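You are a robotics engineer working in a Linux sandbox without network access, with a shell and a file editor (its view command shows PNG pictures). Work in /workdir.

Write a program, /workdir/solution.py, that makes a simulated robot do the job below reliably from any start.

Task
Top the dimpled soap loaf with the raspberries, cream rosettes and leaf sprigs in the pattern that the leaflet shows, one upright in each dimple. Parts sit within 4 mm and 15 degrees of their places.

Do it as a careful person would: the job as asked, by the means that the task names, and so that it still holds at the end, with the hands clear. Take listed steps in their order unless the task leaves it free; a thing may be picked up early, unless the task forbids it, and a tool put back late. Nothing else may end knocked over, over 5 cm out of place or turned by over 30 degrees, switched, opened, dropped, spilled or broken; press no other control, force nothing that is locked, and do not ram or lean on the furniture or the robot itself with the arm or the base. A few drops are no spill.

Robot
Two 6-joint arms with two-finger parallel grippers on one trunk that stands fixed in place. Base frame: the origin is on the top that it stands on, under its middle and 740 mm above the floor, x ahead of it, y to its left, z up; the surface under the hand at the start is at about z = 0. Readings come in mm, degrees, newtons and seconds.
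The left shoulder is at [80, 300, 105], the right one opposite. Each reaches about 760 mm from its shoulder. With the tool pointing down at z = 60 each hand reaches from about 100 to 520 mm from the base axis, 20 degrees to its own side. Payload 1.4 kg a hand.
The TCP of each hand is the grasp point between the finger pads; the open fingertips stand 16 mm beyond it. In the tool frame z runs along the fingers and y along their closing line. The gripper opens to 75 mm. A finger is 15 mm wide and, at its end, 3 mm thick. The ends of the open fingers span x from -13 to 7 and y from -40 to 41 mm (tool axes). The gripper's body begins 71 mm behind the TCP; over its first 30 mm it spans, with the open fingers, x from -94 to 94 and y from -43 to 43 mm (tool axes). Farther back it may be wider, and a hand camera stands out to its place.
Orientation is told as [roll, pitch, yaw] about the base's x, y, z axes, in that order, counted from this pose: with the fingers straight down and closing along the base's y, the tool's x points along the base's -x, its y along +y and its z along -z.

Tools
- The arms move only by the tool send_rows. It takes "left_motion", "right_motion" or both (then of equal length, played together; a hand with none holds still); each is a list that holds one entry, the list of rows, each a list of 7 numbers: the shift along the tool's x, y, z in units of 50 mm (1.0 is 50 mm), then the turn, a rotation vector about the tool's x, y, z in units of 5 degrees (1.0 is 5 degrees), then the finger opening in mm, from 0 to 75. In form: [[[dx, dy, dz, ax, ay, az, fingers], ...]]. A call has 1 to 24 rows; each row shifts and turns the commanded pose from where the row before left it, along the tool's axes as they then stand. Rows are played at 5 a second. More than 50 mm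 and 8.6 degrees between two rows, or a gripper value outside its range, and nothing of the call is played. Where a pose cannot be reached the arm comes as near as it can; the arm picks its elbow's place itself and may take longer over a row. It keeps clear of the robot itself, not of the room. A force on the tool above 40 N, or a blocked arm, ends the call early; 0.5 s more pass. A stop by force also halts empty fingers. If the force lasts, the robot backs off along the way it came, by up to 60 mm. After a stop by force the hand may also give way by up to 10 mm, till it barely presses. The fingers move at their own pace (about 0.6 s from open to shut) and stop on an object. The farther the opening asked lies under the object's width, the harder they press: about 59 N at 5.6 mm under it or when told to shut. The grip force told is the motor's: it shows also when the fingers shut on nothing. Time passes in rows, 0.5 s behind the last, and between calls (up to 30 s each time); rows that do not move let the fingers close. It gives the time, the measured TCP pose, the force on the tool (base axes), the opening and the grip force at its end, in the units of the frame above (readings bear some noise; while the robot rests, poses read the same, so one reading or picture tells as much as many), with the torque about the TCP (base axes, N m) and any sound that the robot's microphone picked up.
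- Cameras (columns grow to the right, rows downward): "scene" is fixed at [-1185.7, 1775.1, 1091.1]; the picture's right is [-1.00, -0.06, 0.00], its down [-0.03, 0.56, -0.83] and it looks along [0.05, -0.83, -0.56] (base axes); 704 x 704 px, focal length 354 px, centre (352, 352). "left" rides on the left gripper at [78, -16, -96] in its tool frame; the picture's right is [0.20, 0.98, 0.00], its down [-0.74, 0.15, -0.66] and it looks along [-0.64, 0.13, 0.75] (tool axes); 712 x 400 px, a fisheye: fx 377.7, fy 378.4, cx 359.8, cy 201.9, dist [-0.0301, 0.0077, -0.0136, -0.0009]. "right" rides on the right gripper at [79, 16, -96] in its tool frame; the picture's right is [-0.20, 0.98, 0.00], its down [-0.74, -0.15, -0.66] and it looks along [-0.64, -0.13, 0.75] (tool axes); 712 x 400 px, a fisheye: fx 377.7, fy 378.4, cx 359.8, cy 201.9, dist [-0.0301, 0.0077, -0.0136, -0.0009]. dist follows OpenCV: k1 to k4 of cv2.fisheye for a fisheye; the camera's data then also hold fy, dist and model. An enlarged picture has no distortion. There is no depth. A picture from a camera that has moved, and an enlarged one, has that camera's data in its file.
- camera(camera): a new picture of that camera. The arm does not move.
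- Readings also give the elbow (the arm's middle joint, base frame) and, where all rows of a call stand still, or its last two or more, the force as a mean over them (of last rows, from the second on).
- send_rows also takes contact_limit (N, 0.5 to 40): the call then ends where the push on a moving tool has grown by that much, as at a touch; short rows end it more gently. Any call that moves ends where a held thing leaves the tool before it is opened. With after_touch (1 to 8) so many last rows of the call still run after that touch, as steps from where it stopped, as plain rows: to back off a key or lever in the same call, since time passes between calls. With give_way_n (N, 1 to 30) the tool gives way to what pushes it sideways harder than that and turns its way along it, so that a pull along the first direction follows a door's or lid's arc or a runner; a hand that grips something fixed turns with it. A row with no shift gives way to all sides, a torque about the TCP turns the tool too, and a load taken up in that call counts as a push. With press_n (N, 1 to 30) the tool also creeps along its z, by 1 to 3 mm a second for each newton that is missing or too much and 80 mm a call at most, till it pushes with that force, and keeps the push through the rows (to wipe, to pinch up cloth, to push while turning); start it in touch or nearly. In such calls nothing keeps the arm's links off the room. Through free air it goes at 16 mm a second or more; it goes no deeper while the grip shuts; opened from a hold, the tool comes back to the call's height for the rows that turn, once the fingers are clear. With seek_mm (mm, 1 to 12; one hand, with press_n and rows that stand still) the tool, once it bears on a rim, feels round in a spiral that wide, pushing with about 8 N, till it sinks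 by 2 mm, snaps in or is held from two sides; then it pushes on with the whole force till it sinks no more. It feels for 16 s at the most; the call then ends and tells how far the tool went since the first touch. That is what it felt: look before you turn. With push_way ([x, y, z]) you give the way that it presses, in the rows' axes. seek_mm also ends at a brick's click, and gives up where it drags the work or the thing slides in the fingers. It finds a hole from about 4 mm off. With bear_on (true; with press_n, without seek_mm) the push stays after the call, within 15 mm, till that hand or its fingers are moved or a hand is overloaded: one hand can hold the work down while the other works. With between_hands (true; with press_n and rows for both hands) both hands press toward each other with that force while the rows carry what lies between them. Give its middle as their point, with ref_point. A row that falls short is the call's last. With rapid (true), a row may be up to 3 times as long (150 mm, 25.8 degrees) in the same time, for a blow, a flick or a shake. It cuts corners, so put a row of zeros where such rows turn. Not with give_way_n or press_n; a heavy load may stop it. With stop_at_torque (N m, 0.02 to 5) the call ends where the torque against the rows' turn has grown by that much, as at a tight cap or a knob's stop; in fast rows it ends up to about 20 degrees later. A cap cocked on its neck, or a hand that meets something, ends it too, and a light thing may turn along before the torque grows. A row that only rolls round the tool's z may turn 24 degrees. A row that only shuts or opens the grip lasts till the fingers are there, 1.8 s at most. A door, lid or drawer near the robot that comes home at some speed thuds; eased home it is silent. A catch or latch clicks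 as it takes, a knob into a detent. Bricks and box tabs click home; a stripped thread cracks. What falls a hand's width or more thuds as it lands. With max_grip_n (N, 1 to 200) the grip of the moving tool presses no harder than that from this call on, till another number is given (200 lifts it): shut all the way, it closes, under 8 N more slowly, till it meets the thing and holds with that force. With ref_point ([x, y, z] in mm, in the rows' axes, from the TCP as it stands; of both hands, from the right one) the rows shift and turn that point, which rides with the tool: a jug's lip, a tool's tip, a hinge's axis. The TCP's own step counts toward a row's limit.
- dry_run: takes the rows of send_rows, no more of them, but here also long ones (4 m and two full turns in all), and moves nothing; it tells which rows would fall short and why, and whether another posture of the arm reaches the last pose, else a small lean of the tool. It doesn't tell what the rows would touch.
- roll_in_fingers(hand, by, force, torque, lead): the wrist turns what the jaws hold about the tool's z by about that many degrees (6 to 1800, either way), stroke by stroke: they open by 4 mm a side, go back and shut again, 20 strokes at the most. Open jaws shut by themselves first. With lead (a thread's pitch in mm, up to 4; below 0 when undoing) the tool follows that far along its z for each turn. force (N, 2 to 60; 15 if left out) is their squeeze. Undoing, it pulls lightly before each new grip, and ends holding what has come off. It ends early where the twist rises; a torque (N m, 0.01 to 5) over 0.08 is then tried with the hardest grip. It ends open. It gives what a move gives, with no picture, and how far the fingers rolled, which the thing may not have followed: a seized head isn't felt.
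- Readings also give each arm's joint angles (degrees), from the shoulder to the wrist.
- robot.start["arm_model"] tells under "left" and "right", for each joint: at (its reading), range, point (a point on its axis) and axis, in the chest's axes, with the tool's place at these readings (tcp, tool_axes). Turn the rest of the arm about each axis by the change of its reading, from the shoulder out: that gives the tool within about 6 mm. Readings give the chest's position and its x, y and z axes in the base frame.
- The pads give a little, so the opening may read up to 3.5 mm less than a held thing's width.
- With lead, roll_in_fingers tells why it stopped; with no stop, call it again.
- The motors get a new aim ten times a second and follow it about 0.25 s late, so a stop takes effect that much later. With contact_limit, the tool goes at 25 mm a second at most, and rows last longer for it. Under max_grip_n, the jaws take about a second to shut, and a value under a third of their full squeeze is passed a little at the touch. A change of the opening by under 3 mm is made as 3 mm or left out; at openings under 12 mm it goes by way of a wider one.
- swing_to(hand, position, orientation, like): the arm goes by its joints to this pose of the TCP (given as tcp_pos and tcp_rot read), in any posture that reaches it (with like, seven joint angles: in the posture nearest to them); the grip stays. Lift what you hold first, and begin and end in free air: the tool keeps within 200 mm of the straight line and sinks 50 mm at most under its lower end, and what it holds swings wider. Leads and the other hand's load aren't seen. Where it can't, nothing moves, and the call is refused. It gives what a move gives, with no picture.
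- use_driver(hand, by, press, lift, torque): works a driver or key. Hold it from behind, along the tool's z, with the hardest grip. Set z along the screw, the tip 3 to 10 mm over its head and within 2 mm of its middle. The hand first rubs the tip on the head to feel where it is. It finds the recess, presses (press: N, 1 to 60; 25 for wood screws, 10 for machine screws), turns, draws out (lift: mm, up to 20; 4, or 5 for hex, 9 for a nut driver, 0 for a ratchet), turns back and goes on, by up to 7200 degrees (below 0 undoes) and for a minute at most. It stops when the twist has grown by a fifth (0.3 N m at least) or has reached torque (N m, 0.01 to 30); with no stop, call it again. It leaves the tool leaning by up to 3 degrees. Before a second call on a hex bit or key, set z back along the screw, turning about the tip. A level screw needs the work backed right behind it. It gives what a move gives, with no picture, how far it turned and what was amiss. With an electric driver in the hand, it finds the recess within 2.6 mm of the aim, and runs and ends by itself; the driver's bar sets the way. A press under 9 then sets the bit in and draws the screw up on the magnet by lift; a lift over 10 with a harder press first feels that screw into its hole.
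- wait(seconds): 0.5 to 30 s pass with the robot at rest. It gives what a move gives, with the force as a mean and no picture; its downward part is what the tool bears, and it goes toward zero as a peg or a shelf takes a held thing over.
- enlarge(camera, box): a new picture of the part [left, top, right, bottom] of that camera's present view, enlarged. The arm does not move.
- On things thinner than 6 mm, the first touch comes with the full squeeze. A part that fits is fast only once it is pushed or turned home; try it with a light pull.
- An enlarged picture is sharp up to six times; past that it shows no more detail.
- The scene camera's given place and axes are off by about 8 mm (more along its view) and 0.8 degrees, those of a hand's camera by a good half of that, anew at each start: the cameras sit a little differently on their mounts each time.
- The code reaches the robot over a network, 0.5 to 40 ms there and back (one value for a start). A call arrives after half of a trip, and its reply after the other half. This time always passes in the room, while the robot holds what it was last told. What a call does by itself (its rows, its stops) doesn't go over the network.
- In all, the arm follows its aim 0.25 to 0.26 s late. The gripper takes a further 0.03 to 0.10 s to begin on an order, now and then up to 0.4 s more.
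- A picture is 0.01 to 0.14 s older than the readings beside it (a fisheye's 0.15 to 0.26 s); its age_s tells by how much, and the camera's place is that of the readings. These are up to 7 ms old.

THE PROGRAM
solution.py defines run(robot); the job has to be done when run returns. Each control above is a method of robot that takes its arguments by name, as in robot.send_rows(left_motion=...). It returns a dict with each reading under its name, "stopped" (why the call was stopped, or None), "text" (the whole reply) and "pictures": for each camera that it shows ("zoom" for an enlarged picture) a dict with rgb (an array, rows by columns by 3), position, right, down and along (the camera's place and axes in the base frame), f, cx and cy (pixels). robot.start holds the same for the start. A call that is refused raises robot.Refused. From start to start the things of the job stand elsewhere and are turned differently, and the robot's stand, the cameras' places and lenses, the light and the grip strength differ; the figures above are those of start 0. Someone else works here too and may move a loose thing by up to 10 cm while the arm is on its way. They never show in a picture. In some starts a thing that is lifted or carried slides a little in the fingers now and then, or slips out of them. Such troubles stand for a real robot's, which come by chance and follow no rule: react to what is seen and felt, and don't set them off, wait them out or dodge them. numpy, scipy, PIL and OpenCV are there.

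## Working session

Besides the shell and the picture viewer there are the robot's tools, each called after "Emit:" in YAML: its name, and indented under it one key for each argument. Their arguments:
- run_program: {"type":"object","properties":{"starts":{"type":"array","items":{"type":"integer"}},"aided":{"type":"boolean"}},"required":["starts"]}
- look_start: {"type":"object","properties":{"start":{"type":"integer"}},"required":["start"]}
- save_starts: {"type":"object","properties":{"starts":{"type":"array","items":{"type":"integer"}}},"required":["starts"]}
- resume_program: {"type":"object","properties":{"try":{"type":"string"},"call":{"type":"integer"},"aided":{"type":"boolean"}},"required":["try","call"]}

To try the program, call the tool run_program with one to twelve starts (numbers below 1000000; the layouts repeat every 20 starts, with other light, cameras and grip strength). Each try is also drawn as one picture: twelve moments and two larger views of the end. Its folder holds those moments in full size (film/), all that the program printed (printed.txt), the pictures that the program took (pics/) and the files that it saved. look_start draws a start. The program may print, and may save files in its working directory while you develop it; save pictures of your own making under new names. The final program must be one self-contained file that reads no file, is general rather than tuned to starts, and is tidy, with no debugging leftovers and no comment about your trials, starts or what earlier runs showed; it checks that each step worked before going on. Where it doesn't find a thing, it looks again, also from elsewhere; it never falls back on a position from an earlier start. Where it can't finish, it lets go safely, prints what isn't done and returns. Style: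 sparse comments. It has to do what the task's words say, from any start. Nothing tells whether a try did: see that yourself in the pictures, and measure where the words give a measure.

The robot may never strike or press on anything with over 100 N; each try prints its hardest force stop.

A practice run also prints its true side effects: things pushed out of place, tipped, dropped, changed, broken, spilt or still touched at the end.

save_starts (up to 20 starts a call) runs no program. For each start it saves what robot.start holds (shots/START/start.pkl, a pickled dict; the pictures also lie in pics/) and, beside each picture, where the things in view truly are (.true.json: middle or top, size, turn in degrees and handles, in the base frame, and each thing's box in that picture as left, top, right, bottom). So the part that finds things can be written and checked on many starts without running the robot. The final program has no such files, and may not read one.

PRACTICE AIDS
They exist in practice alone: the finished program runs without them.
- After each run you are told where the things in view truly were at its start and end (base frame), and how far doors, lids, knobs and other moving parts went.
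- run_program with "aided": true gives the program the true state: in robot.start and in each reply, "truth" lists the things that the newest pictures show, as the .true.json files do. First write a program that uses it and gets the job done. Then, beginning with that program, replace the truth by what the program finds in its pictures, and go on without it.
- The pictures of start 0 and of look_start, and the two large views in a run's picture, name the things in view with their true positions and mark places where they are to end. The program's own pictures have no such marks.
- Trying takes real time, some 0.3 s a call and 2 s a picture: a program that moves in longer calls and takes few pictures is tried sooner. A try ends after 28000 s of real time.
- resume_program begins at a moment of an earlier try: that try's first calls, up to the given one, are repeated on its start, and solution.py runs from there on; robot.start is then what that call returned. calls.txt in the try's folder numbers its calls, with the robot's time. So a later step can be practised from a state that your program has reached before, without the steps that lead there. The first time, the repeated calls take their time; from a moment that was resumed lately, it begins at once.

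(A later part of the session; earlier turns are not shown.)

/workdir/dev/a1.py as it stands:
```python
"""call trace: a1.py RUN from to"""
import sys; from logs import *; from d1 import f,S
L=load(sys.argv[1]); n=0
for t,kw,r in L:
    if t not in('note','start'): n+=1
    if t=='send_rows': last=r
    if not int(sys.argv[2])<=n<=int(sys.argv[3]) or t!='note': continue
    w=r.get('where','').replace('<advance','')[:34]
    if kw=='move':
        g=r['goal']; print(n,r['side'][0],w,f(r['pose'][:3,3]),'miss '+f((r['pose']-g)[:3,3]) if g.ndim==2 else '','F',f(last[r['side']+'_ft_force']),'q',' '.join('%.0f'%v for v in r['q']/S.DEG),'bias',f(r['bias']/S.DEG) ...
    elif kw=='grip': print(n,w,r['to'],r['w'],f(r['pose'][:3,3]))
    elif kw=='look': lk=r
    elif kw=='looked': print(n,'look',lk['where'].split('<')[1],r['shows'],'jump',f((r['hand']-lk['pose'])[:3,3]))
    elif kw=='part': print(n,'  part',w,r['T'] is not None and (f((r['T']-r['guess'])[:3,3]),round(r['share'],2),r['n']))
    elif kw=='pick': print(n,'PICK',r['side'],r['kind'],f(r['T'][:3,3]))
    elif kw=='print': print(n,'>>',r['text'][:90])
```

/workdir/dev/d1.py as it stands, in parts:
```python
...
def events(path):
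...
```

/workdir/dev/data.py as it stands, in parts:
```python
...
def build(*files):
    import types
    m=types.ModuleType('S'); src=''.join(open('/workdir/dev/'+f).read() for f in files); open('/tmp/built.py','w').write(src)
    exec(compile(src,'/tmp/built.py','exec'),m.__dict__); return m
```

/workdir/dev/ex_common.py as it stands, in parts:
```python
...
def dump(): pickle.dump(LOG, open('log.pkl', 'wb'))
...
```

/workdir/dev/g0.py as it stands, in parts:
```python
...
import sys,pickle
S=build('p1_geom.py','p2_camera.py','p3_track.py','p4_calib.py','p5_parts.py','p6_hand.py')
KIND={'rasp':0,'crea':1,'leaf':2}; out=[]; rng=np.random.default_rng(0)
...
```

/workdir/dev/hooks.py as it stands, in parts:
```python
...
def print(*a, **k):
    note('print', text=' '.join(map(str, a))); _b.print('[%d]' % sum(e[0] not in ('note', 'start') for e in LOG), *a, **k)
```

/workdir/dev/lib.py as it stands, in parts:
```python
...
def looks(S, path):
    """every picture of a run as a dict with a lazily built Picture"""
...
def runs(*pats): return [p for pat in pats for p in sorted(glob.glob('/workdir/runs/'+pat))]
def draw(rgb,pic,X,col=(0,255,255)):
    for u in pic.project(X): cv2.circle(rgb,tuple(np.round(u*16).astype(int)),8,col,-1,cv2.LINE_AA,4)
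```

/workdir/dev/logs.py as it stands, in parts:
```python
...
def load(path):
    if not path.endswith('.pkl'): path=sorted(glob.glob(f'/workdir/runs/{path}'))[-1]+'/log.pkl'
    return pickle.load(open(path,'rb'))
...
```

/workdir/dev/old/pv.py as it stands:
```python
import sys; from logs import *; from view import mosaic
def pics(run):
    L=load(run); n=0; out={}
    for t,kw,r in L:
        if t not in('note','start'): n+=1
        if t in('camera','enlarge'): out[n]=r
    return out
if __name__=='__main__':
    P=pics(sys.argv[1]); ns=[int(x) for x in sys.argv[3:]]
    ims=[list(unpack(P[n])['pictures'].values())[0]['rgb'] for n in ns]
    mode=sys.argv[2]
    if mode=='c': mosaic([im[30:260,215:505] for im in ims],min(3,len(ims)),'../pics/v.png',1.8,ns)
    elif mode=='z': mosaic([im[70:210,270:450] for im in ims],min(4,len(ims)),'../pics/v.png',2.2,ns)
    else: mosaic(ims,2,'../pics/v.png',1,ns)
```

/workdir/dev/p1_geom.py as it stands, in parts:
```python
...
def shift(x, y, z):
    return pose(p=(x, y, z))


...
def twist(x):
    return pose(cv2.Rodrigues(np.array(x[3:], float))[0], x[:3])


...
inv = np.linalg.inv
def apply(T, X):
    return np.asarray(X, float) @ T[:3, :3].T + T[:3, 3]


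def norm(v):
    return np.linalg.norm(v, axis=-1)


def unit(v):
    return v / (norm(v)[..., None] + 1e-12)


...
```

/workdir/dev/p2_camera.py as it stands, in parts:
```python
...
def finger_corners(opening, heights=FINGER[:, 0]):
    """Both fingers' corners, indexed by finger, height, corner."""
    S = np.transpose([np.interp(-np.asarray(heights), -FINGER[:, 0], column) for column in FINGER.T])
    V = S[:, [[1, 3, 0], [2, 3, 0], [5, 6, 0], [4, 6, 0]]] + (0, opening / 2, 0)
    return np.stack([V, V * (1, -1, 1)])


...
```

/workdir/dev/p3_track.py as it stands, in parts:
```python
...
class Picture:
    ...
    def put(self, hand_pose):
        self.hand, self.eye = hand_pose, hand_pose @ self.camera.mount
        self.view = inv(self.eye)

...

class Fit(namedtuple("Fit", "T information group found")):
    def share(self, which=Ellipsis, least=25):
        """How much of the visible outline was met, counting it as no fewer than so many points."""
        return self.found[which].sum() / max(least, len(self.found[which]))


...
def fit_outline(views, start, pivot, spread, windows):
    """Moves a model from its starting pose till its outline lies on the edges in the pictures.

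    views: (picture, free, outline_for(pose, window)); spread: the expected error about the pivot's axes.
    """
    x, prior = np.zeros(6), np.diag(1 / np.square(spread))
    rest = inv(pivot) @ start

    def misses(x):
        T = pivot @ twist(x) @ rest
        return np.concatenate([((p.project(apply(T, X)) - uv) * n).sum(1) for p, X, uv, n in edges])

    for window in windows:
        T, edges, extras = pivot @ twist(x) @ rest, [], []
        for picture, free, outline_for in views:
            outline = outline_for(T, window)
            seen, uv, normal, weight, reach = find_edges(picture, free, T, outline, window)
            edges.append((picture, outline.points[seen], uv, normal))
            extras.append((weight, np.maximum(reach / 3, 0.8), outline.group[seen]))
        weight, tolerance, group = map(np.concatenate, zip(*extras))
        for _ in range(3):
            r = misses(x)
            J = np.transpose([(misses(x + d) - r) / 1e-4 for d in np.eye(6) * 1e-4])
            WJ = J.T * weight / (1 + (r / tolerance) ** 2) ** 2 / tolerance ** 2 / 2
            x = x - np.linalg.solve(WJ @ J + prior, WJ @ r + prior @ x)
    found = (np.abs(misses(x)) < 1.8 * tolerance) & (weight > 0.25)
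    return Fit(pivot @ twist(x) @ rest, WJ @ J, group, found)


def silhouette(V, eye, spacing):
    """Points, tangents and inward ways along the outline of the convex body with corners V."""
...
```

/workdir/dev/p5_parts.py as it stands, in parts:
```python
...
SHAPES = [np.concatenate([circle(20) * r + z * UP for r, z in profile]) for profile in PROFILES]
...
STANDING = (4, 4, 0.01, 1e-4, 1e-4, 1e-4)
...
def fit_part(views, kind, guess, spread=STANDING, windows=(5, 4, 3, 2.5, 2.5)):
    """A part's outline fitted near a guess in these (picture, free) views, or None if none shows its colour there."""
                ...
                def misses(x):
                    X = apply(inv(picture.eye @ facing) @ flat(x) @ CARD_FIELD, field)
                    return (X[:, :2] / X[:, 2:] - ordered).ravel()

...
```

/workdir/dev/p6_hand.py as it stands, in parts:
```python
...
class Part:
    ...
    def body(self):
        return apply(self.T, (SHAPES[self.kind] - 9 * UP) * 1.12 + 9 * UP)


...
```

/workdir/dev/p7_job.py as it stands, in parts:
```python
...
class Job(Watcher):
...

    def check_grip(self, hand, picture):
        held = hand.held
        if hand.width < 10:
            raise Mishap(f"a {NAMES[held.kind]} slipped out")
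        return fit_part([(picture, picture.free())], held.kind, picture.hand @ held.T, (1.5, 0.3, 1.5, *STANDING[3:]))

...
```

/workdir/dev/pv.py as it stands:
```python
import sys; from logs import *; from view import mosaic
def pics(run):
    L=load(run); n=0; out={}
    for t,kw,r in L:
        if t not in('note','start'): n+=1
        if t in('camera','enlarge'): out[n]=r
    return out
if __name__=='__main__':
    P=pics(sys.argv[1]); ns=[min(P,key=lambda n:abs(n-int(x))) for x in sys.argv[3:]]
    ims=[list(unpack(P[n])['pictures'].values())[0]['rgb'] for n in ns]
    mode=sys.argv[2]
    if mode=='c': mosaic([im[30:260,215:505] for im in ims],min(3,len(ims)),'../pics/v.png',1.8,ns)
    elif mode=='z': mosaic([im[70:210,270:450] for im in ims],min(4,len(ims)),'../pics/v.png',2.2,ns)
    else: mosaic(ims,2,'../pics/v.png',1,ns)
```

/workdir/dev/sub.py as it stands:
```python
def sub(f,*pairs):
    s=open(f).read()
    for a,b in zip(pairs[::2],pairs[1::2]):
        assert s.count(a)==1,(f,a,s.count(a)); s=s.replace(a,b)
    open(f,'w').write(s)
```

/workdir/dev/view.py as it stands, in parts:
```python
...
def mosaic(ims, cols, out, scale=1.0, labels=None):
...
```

View /workdir/pics/v.png

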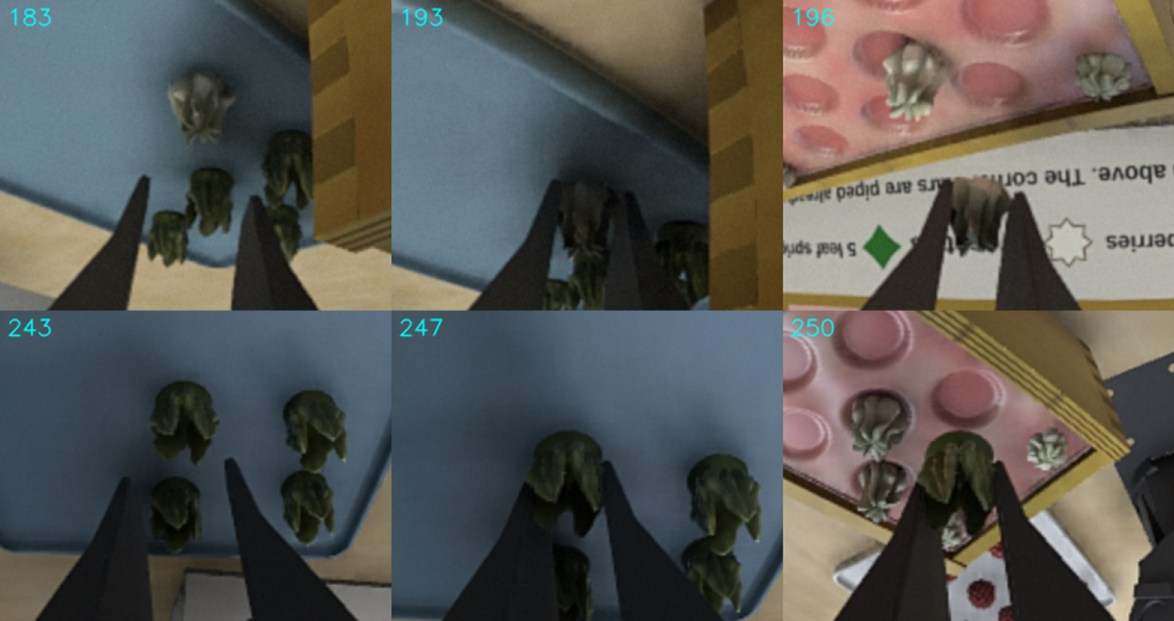

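```bash
cd /workdir/dev; python a1.py ../runs/014_start7 240 248 | cut -c1-120; cat > x.py <<'E'
from lib import *
from view import mosaic
S=build('p1_geom.py','p2_camera.py','p3_track.py','p4_calib.py','p5_parts.py','p6_hand.py')
ims=[];ns=[]
for run,want in (('014_start7',(241,243,247)),('014_start3',(181,183,193))):
  for d in looks(S,runs(run)[0]):
    if d['n'] in want:
        p=d['pic'](); r=[r for k,r in d['after'] if k=='looked'][0]; p.put(r['hand']); rgb=np.uint8(np.clip(d['rgb']*1.5,0,255)).copy()
        for k,T in r['scene']['loose']+[(q['kind'],q['guess']) for k,q in d['after'] if k=='part']:
            draw(rgb,p,S.apply(T,S.silhouette(S.SHAPES[k],(S.inv(T)@p.eye)[:3,3],2.5)[0]))
        draw(rgb,p,S.apply(p.hand,S.finger_corners(d['w'],[0]).reshape(-1,3)),(255,0,0))
        ims.append(rgb[30:260,215:505]); ns.append(d['n'])
        print(d['n'],[(y['name'][:4],y['centre']) for y in d['truth'] if S.norm(np.array(y['centre'])[:2]-p.hand[:2,3])<22])
mosaic(ims,3,'../pics/v.png',1.4,ns)
E
python x.py
```

```text
240 r travel<pick (258.0 -243.5 119.6)  F ( 1.9  0.9  1.2) q 16 -14 99 84 0 -5 bias (-0.2  0.2  0.0 -0.1 -0.1  0.0)
241 look pick ['tray1'] jump (-0.3  0.1  0.9)
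241   part locate<pick ('( 0.0  0.0 -0.0)', np.float64(0.95), 82)
242 r reach<pick (258.1 -243.9 46.4) miss (-0.6 -0.6 -0.3) F ( 0.6  1.3  1.2) q 16 -13 115 66 0 -5 bias (-0.2  0.1  0.1 
243 look pick ['tray1'] jump ( 0.3 -0.7 -0.5)
243   part locate<pick ('(-0.0  0.0  0.0)', np.float64(0.94), 87)
244 r reach<pick (258.8 -243.6 34.7) miss ( 0.4 -0.4  0.0) F ( 0.1 -0.2 -0.3) q 16 -12 117 63 0 -5 bias (-0.3  0.1  0.1 
245 r reach<pick (258.6 -243.3 10.8) miss ( 0.2 -0.0  0.0) F (-1.0 -0.1  1.0) q 16 -10 121 57 0 -5 bias (-0.3  0.3 -0.0 
246 pick 0 18.6 (258.4 -242.8 10.7)
247 look measure_grip [] jump ( 0.0  0.0  0.0)
247   part locate<measure_grip<pick ('( 0.2  0.0  0.0)', np.float64(0.33), 33)
248 r pick (257.8 -243.0 38.4) miss (-0.6 -0.1 -0.3) F (-0.4  0.1 -1.2) q 17 -12 117 65 0 -4 bias (-0.3  0.2  0.0 -0.0 -
241 []
243 []
247 []
181 [('crea', [319.0, -149.0, 15.0])]
183 [('crea', [319.0, -149.0, 15.0])]
193 [('crea', [323.0, -153.0, 15.0])]
```

View /workdir/pics/v.png

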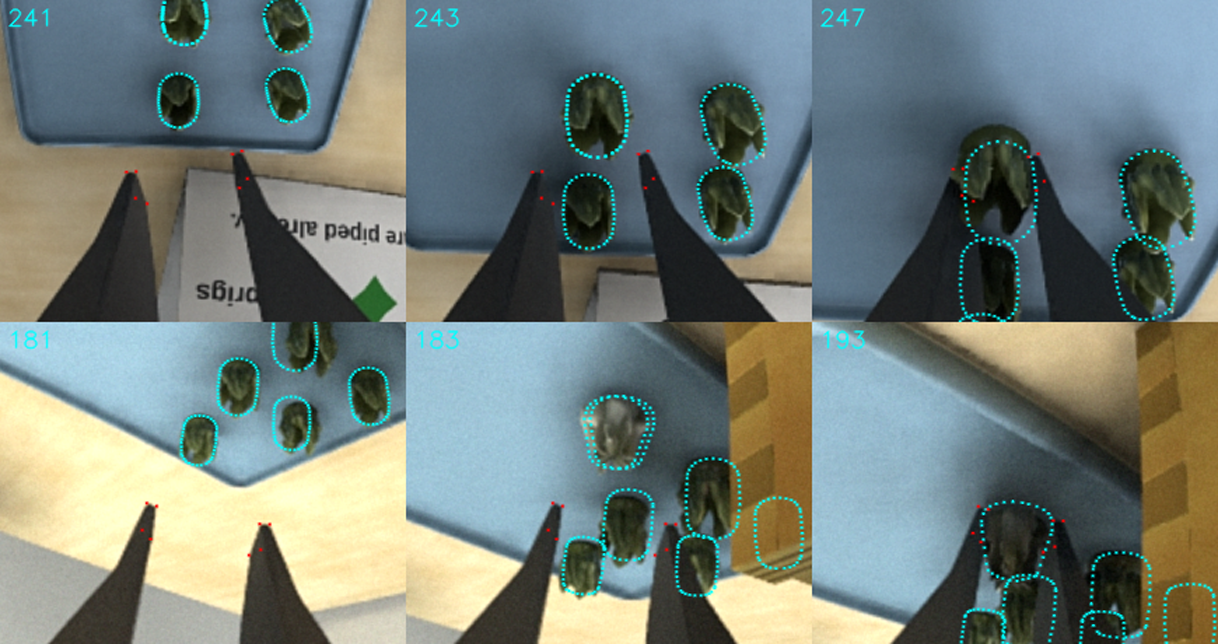

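```bash
cd /workdir/dev; cp p3_track.py old/p3_014.py; cp p5_parts.py old/p5_014.py; cp p6_hand.py old/p6_014.py; cp p7_job.py old/p7_014.py
python - <<'E'
from sub import sub
sub('p3_track.py','''class Fit(namedtuple("Fit", "T information group found")):
    def share(self, which=Ellipsis, least=25):
        """How much of the visible outline was met, counting it as no fewer than so many points."""
        return self.found[which].sum() / max(least, len(self.found[which]))
''','''class Fit(namedtuple("Fit", "T information group found closeness")):
    def share(self, which=Ellipsis, least=25):
        """How much of the visible outline was met, counting it as no fewer than so many points."""
        return self.found[which].sum() / max(least, len(self.found[which]))

    def score(self):
        return self.closeness.sum() / max(25, len(self.closeness))
''','''    found = (np.abs(misses(x)) < 1.8 * tolerance) & (weight > 0.25)
    return Fit(pivot @ twist(x) @ rest, WJ @ J, group, found)''','''    r = np.abs(misses(x)) / tolerance
    return Fit(pivot @ twist(x) @ rest, WJ @ J, group, (r < 1.8) & (weight > 0.25), weight / (1 + r * r))''')
E
cat > g1.py <<'E'
"""in-hand fits from several starts"""
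from lib import *
import pickle,sys
S=build('p1_geom.py','p2_camera.py','p3_track.py','p4_calib.py','p5_parts.py','p6_hand.py')
rows=[]
for path in runs(*sys.argv[1:]):
    for d in looks(S,path):
        q=[r for k,r in d['after'] if k=='part' and ('measure_grip' in r['where'] or 'check_grip' in r['where'])]
        if not q: continue
        q=q[0]; r=[r for k,r in d['after'] if k=='looked'][0]; p=d['pic'](); p.put(r['hand']); eye=p.eye[:3,3]
        g=q['guess']; ax=S.unit(-p.hand[:3,0]*(1,1,0)); m='measure' in q['where']
        c=S.apply(g,10*S.UP)
        near=[S.Part(k,T) for k,T in r['scene']['loose']]
        free=p.free([o.body() for o in near if 15<S.norm(o.middle-c)<70 and S.norm(o.middle-eye)<S.norm(c-eye)])
        out=[]
        for x in (-7,-3.5,0,3.5,7):
            fit=S.fit_part([(p,free)],q['kind'],S.shift(*x*ax)@g@S.shift(0,0,0),(1.5,0.2,*S.STANDING[2:]) if m else (1.5,0.2,*S.STANDING[2:])) 
            out.append((np.nan,0,0,0) if fit is None else ((fit.T-g)[:3,3]@ax,fit.share(),fit.score(),len(fit.found)))
        rows.append((d['run'],d['n'],q['kind'],q['where'].split('<')[1][0],np.array(out)))
pickle.dump(rows,open('/tmp/g1.pkl','wb'))
E
time python g1.py '013*' '014*' 012_start2; cat > x.py <<'E'
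import pickle,numpy as np
np.set_printoptions(precision=2,suppress=True,linewidth=200)
R=pickle.load(open('/tmp/g1.pkl','rb'))
for w in 'mcp':
  for k in range(3):
    A=[r for r in R if r[3]==w and r[2]==k]
    best=np.array([r[4][np.argmax(r[4][:,2]-0.012*np.abs(np.nan_to_num(r[4][:,0])))] for r in A])
    print(w,k,len(A),'x',np.nanpercentile(best[:,0],[2,10,50,90,98]),'score',np.percentile(best[:,2],[2,10,50]),'nan',np.isnan(best[:,0]).sum())
    for r,b in zip(A,best):
        if abs(b[0])>3.2: print('    ',r[0],r[1],r[4][:,0].round(1),r[4][:,2])
E
python x.py
```

```text
m 0 152 x [-1.03 -0.41  0.17  0.95  3.24] score [0.46 0.52 0.63] nan 0
     013_start15 145 [-6.8 -3.2  0.4  3.4  6.5] [0.11 0.11 0.45 0.57 0.24]
     013_start17 114 [-7.2 -3.5  0.3  3.3  6.7] [0.1  0.09 0.45 0.61 0.26]
     014_start1 457 [-7.3 -3.   0.5  3.5  7. ] [0.11 0.17 0.48 0.54 0.25]
     014_start10 386 [-7.  -3.4  0.1  3.5  7. ] [0.19 0.23 0.29 0.57 0.36]
m 1 184 x [-2.66 -1.32 -0.12  0.73  2.95] score [0.38 0.44 0.53] nan 0
     013_start14 255 [-6.9 -3.3 -0.   3.5  7. ] [0.16 0.26 0.41 0.47 0.34]
     013_start17 264 [-7.  -3.2 -0.1  3.5  7. ] [0.21 0.55 0.4  0.21 0.16]
     014_start1 275 [-6.7 -3.4  0.1  3.4  7. ] [0.25 0.18 0.31 0.59 0.38]
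     014_start3 193 [-7.2 -3.6  0.7  3.7  6.8] [0.18 0.2  0.35 0.45 0.36]
m 2 103 x [-1.26 -0.9  -0.01  0.83  1.52] score [0.43 0.58 0.72] nan 0
     014_start7 247 [-6.  -5.5  0.3  3.4  6.9] [0.81 0.67 0.21 0.05 0.12]
c 0 96 x [-0.78 -0.34  0.04  0.36  0.49] score [0.48 0.53 0.63] nan 0
c 1 129 x [-3.53 -2.24 -0.06  0.44  0.9 ] score [0.28 0.34 0.46] nan 0
     013_start11 283 [-7.1 -3.5 -0.   3.5  7. ] [0.26 0.54 0.39 0.14 0.04]
     013_start5 418 [-5.2 -3.6 -2.1  3.3  6.4] [0.45 0.5  0.44 0.21 0.17]
     013_start5 437 [-7.1 -3.5 -0.4  3.2  6.5] [0.31 0.34 0.22 0.08 0.06]
     013_start9 351 [-7.2 -3.5  1.   3.2  6.1] [0.19 0.29 0.42 0.47 0.3 ]
     014_start4 176 [-7.1 -4.9  0.2  4.2  6. ] [0.3  0.32 0.2  0.29 0.26]
     014_start9 145 [-6.7 -3.4 -0.5  3.1  6.4] [0.32 0.45 0.38 0.19 0.18]
     012_start2 309 [-6.9 -3.9 -0.1  2.5  7.5] [0.3  0.37 0.23 0.34 0.24]
c 2 70 x [-4.11 -0.36  0.01  0.29  0.44] score [0.45 0.53 0.68] nan 0
     013_start15 438 [-6.8 -3.3 -0.9  3.6  7. ] [0.21 0.4  0.31 0.06 0.05]
     013_start15 480 [-6.  -4.6 -0.4  4.1  7. ] [0.47 0.53 0.09 0.13 0.07]
     014_start7 250 [-6.8 -3.9 -0.3  3.5  7.2] [0.54 0.38 0.25 0.17 0.28]
p 0 96 x [-0.55 -0.2   0.07  0.43  0.82] score [0.43 0.47 0.61] nan 0
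     012_start2 157 [-7.4 -2.4 -0.2  3.6  7. ] [0.18 0.3  0.35 0.4  0.28]
p 1 129 x [-2.48 -0.53 -0.02  0.42  1.07] score [0.37 0.43 0.52] nan 0
p 2 70 x [-4.25 -0.55 -0.04  0.24  0.47] score [0.4  0.61 0.72] nan 0
     013_start15 441 [-6.7 -3.6  0.   3.5  7. ] [0.27 0.38 0.19 0.32 0.24]
     013_start15 482 [-5.7 -4.7 -0.4  3.7  6.3] [0.49 0.68 0.17 0.18 0.19]
     014_start7 252 [-6.8 -3.9 -0.1  3.4  6.9] [0.63 0.27 0.14 0.04 0.07]
real	0m56.390s
user	0m55.766s
sys	0m0.631s
```

```bash
cd /workdir/dev; python a1.py ../runs/013_start15 432 447 | cut -c1-90; python a1.py ../runs/013_start15 475 490 | cut -c1-90;  python pv.py ../runs/013_start15 z 435 438 441 447 477 480 482 488; ls ../runs/013_start15
```

```text
432 r reach<pick (363.3 -390.2 32.5) miss ( 0.2 -0.0 -0.2) F ( 0.6  0.2  0.7) q -17 12 94 
433 r reach<pick (363.7 -390.2  8.8) miss ( 0.5  0.1  0.1) F (-0.9 -1.1  0.9) q -17 14 98 
434 pick 0 18.9 (363.3 -389.9  7.9)
435 look measure_grip ['tray1'] jump (-0.1  0.9 -0.0)
435   part locate<measure_grip<pick ('(-0.2 -0.0  0.0)', np.float64(0.85), 34)
436 r pick (363.0 -388.3 34.8) miss (-0.2  0.7 -1.1) F ( 0.2 -0.4 -2.0) q -17 12 94 64 -1 
437 r travel<carry<place (310.9 -60.4 120.4)  F ( 3.3  3.2  2.0) q 44 17 68 85 -4 -21 bias
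438 look carry ['loaf'] jump (-0.4 -0.9 -0.4)
438   part check_grip<carry<place ('(-0.6 -1.1 -1.2)', np.float64(0.86), 35)
439 r reach<place (310.8 -61.6 87.2) miss ( 0.4 -2.1 -0.7) F ( 0.1  0.9  0.3) q 44 17 76 7
440 r reach<place (310.7 -59.8 88.6) miss ( 0.4 -0.3  0.7) F (-2.0 -0.8 -1.3) q 44 17 75 7
441 look place ['loaf'] jump ( 0.5  0.2  0.1)
441   part check_grip<place ('(-0.6 -1.1 -1.2)', np.float64(0.71), 35)
442 r reach<lower<place (310.7 -59.8 83.9) miss ( 0.3 -0.3  1.5) F ( 1.8  3.3  1.5) q 44 1
443 r reach<lower<place (310.4 -59.9 81.6) miss ( 0.1 -0.4 -0.8) F (-0.6 -0.7 -0.6) q 44 1
444 r lower<place (310.3 -58.9 80.7) miss (-0.0  0.6  2.6) F ( 3.0  2.9  2.2) q 44 17 77 7
445 r lower<place (310.3 -59.0 80.2) miss (-0.0  0.5  3.3) F (-0.6  0.5  3.1) q 44 17 77 7
446 place 25.9 25.7 (310.3 -59.2 78.7)
447 r place (310.5 -59.1 111.9) miss ( 0.2  0.2  1.1) F (-0.5 -0.8  0.1) q 44 17 70 83 -5 
475 r reach<pick (408.6 -343.8  9.0) miss ( 0.3  0.1  0.7) F ( 0.1 -0.3  0.9) q -8 30 75 7
476 pick 0 19.1 (407.5 -344.3  6.8)
477 look measure_grip ['tray1'] jump ( 0.2  0.2 -0.1)
477   part locate<measure_grip<pick ('( 0.2 -0.0  0.0)', np.float64(0.89), 35)
478 r pick (408.1 -344.1 32.6) miss ( 0.4  0.0 -2.1) F (-1.5 -0.1 -1.6) q -8 30 71 80 -1 -
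479 r travel<carry<place (361.8 -155.0 119.2)  F (-1.1 -1.4 -0.2) q 25 25 58 97 -1 -2 bias
480 look carry ['loaf'] jump (-0.3 -1.2  0.9)
480   part check_grip<carry<place ('(-0.3 -0.1 -0.3)', np.float64(0.17), 35)
481 r reach<place (361.0 -154.7 87.0) miss (-1.4  0.1  0.3) F ( 4.1  1.9  0.7) q 25 24 66 
482 look place ['loaf'] jump ( 0.5  0.7 -0.0)
482   part check_grip<place ('(-0.3 -0.1 -0.4)', np.float64(0.51), 35)
483 r reach<lower<place (362.0 -153.6 84.0) miss (-0.3  1.2  2.8) F ( 0.5  1.1  2.2) q 25 
484 r reach<lower<place (362.5 -154.8 83.8) miss ( 0.1 -0.0  2.6) F ( 0.0 -0.1  1.6) q 25 
485 r reach<lower<place (362.3 -154.6 83.4) miss (-0.0  0.2  2.3) F (-1.4  0.0  1.3) q 25 
486 r reach<lower<place (362.8 -154.8 82.4) miss ( 0.5  0.0  1.2) F ( 0.4 -0.3  4.4) q 25 
487 r lower<place (362.5 -154.8 79.8) miss ( 0.2 -0.1  2.8) F ( 1.6  0.1  2.8) q 25 25 68 
488 r lower<place (362.3 -154.9 78.7) miss (-0.1 -0.1  2.9) F (-0.1 -0.2  2.5) q 25 25 68 
489 place 26.0 26.1 (362.2 -154.6 77.6)
490 r place (363.4 -154.1 107.5) miss ( 1.2  0.5 -2.1) F (-1.3 -0.2 -0.4) q 25 25 61 95 -2
calls.txt
film
film.png
log.pkl
pics
printed.txt
solution.py
```

View /workdir/pics/v.png

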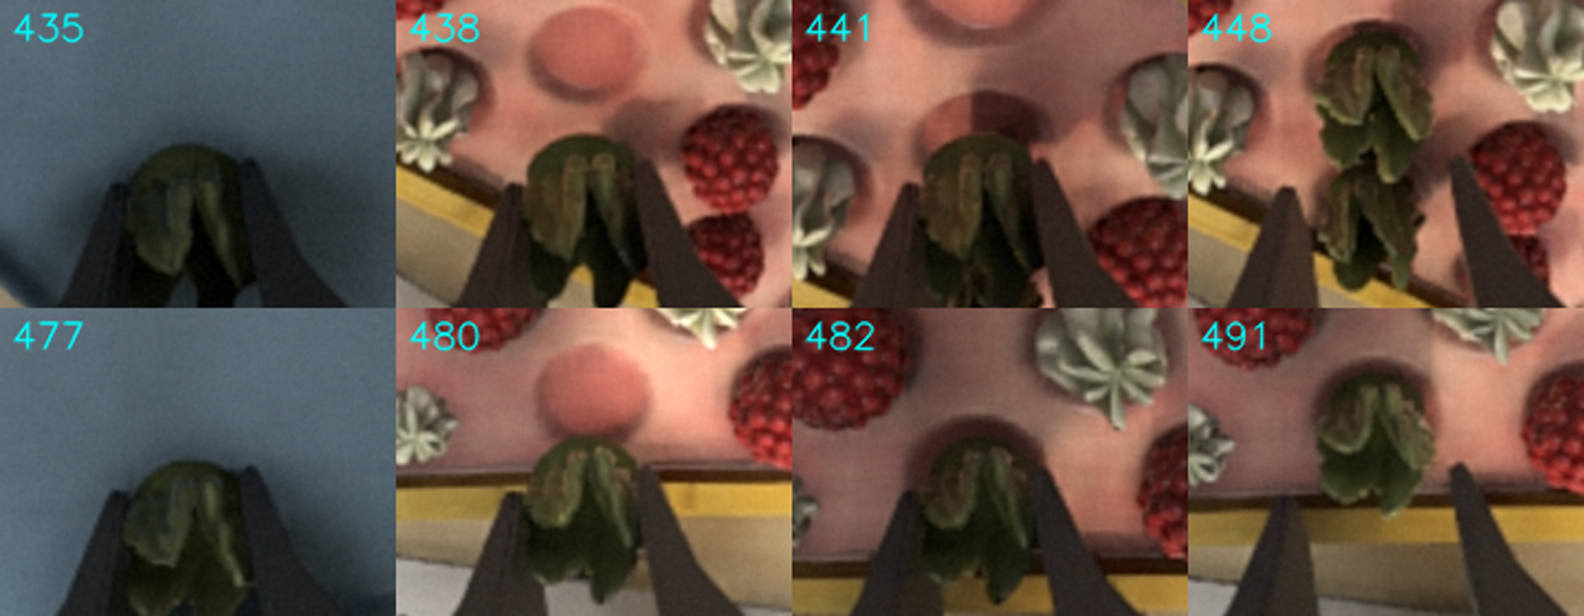

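```bash
cd /workdir/dev; cat > g1.py <<'E'
"""in-hand fits from several starts"""
from lib import *
import pickle,sys,d1
S=build('p1_geom.py','p2_camera.py','p3_track.py','p4_calib.py','p5_parts.py','p6_hand.py')
rows=[]
for path in runs(*sys.argv[1:]):
    ev=d1.events(path)
    for d in looks(S,path):
        q=[r for k,r in d['after'] if k=='part' and 'measure_grip' in r['where']]
        if not q: continue
        c=[c for c in ev if c['n']<=d['n']][-1]; I=[i for i in c['inh'] if i[2]<5]
        if len(I)<2: continue
        true=np.mean([i[3][0] for i in I])
        q=q[0]; r=[r for k,r in d['after'] if k=='looked'][0]; p=d['pic'](); p.put(r['hand']); eye=p.eye[:3,3]
        g=q['guess']; ax=S.unit(-p.hand[:3,0]*(1,1,0)); c=S.apply(g,10*S.UP)
        near=[S.Part(k,T) for k,T in r['scene']['loose']]
        free=p.free([o.body() for o in near if 15<S.norm(o.middle-c)<70 and S.norm(o.middle-eye)<S.norm(c-eye)])
        outs=[]
        for sp,xs,wins in ((1.0,(0,),(5,4,3,2.5,2.5)),(3,(0,),(5,4,3,2.5,2.5)),(3,(-5,0,5),(5,4,3,2.5,2.5)),(10,(-5,0,5),(4,3,2.5,2.5)),(10,(-6,-3,0,3,6),(3,2.5,2.5))):
          out=[]
          for x in xs:
            fit=S.fit_part([(p,free)],q['kind'],S.shift(*x*ax)@g,(sp,0.2,*S.STANDING[2:]),wins)
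            out.append((np.nan,0,0) if fit is None else ((fit.T-g)[:3,3]@ax,fit.share(),fit.score()))
          outs.append(np.array(out))
        rows.append((d['run'],d['n'],q['kind'],true-(g-p.hand)[:3,3]@ax,outs,true))
pickle.dump(rows,open('/tmp/g1.pkl','wb'))
E
time python g1.py '013*' '014*' 012_start2; cat > x.py <<'E'
import pickle,numpy as np
np.set_printoptions(precision=2,suppress=True,linewidth=200)
R=pickle.load(open('/tmp/g1.pkl','rb'))
for k in range(3):
    A=[r for r in R if r[2]==k]; t=np.array([r[3] for r in A]); print('RWL'[k],len(A),'true',t.mean().round(2),t.std().round(2),'rel tips',np.percentile([r[5] for r in A],[1,10,50,90,99]))
    for v in range(5):
        b=np.array([r[4][v][np.argmax(r[4][v][:,2]-0.012*np.abs(np.nan_to_num(r[4][v][:,0])))] for r in A]); e=b[:,0]-t
        print('  ',v,'bias %.2f sd %.2f'%(np.nanmean(e),np.nanstd(e)),np.sort(e)[[0,1,2,-3,-2,-1]])
E
python x.py
```

```text
R 86 true 0.47 0.82 rel tips [-1.81 -0.47  0.84  2.2   3.59]
   0 bias -0.33 sd 0.60 [-3.74 -1.25 -1.22  0.49  0.53  1.37]
   1 bias -0.27 sd 0.57 [-3.52 -1.13 -1.04  0.53  0.56  1.24]
   2 bias -0.24 sd 0.57 [-3.52 -1.17 -1.13  0.53  0.56  1.24]
   3 bias -0.24 sd 0.57 [-3.49 -1.13 -1.02  0.56  0.64  1.23]
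   4 bias -0.17 sd 0.50 [-1.13 -1.13 -1.02  0.82  0.97  1.83]
W 124 true 0.34 1.28 rel tips [-2.5  -0.5   0.71  2.04  3.27]
   0 bias -0.37 sd 1.15 [-7.3  -3.23 -2.88  1.06  1.38  5.82]
   1 bias -0.37 sd 1.11 [-6.   -3.4  -3.03  1.1   1.24  6.14]
   2 bias -0.48 sd 1.08 [-3.4  -3.18 -3.12  1.29  1.36  6.14]
   3 bias -0.40 sd 1.05 [-3.55 -3.15 -2.76  1.13  1.32  6.22]
   4 bias -0.43 sd 1.23 [-3.66 -3.63 -3.08  1.07  1.08  9.12]
L 26 true 0.51 1.44 rel tips [-4.83 -0.41  1.26  2.5   3.22]
   0 bias -0.39 sd 1.43 [-2.01 -1.71 -1.48  0.43  0.43  6.13]
   1 bias -0.31 sd 1.47 [-1.7  -1.46 -1.32  0.6   0.82  6.48]
   2 bias -0.56 sd 0.59 [-1.7  -1.46 -1.32  0.18  0.6   0.82]
   3 bias -0.55 sd 0.59 [-1.7  -1.46 -1.32  0.18  0.62  0.88]
   4 bias -0.56 sd 0.57 [-1.7  -1.46 -1.32  0.18  0.62  0.65]
real	0m32.522s
user	0m31.323s
sys	0m1.137s
```

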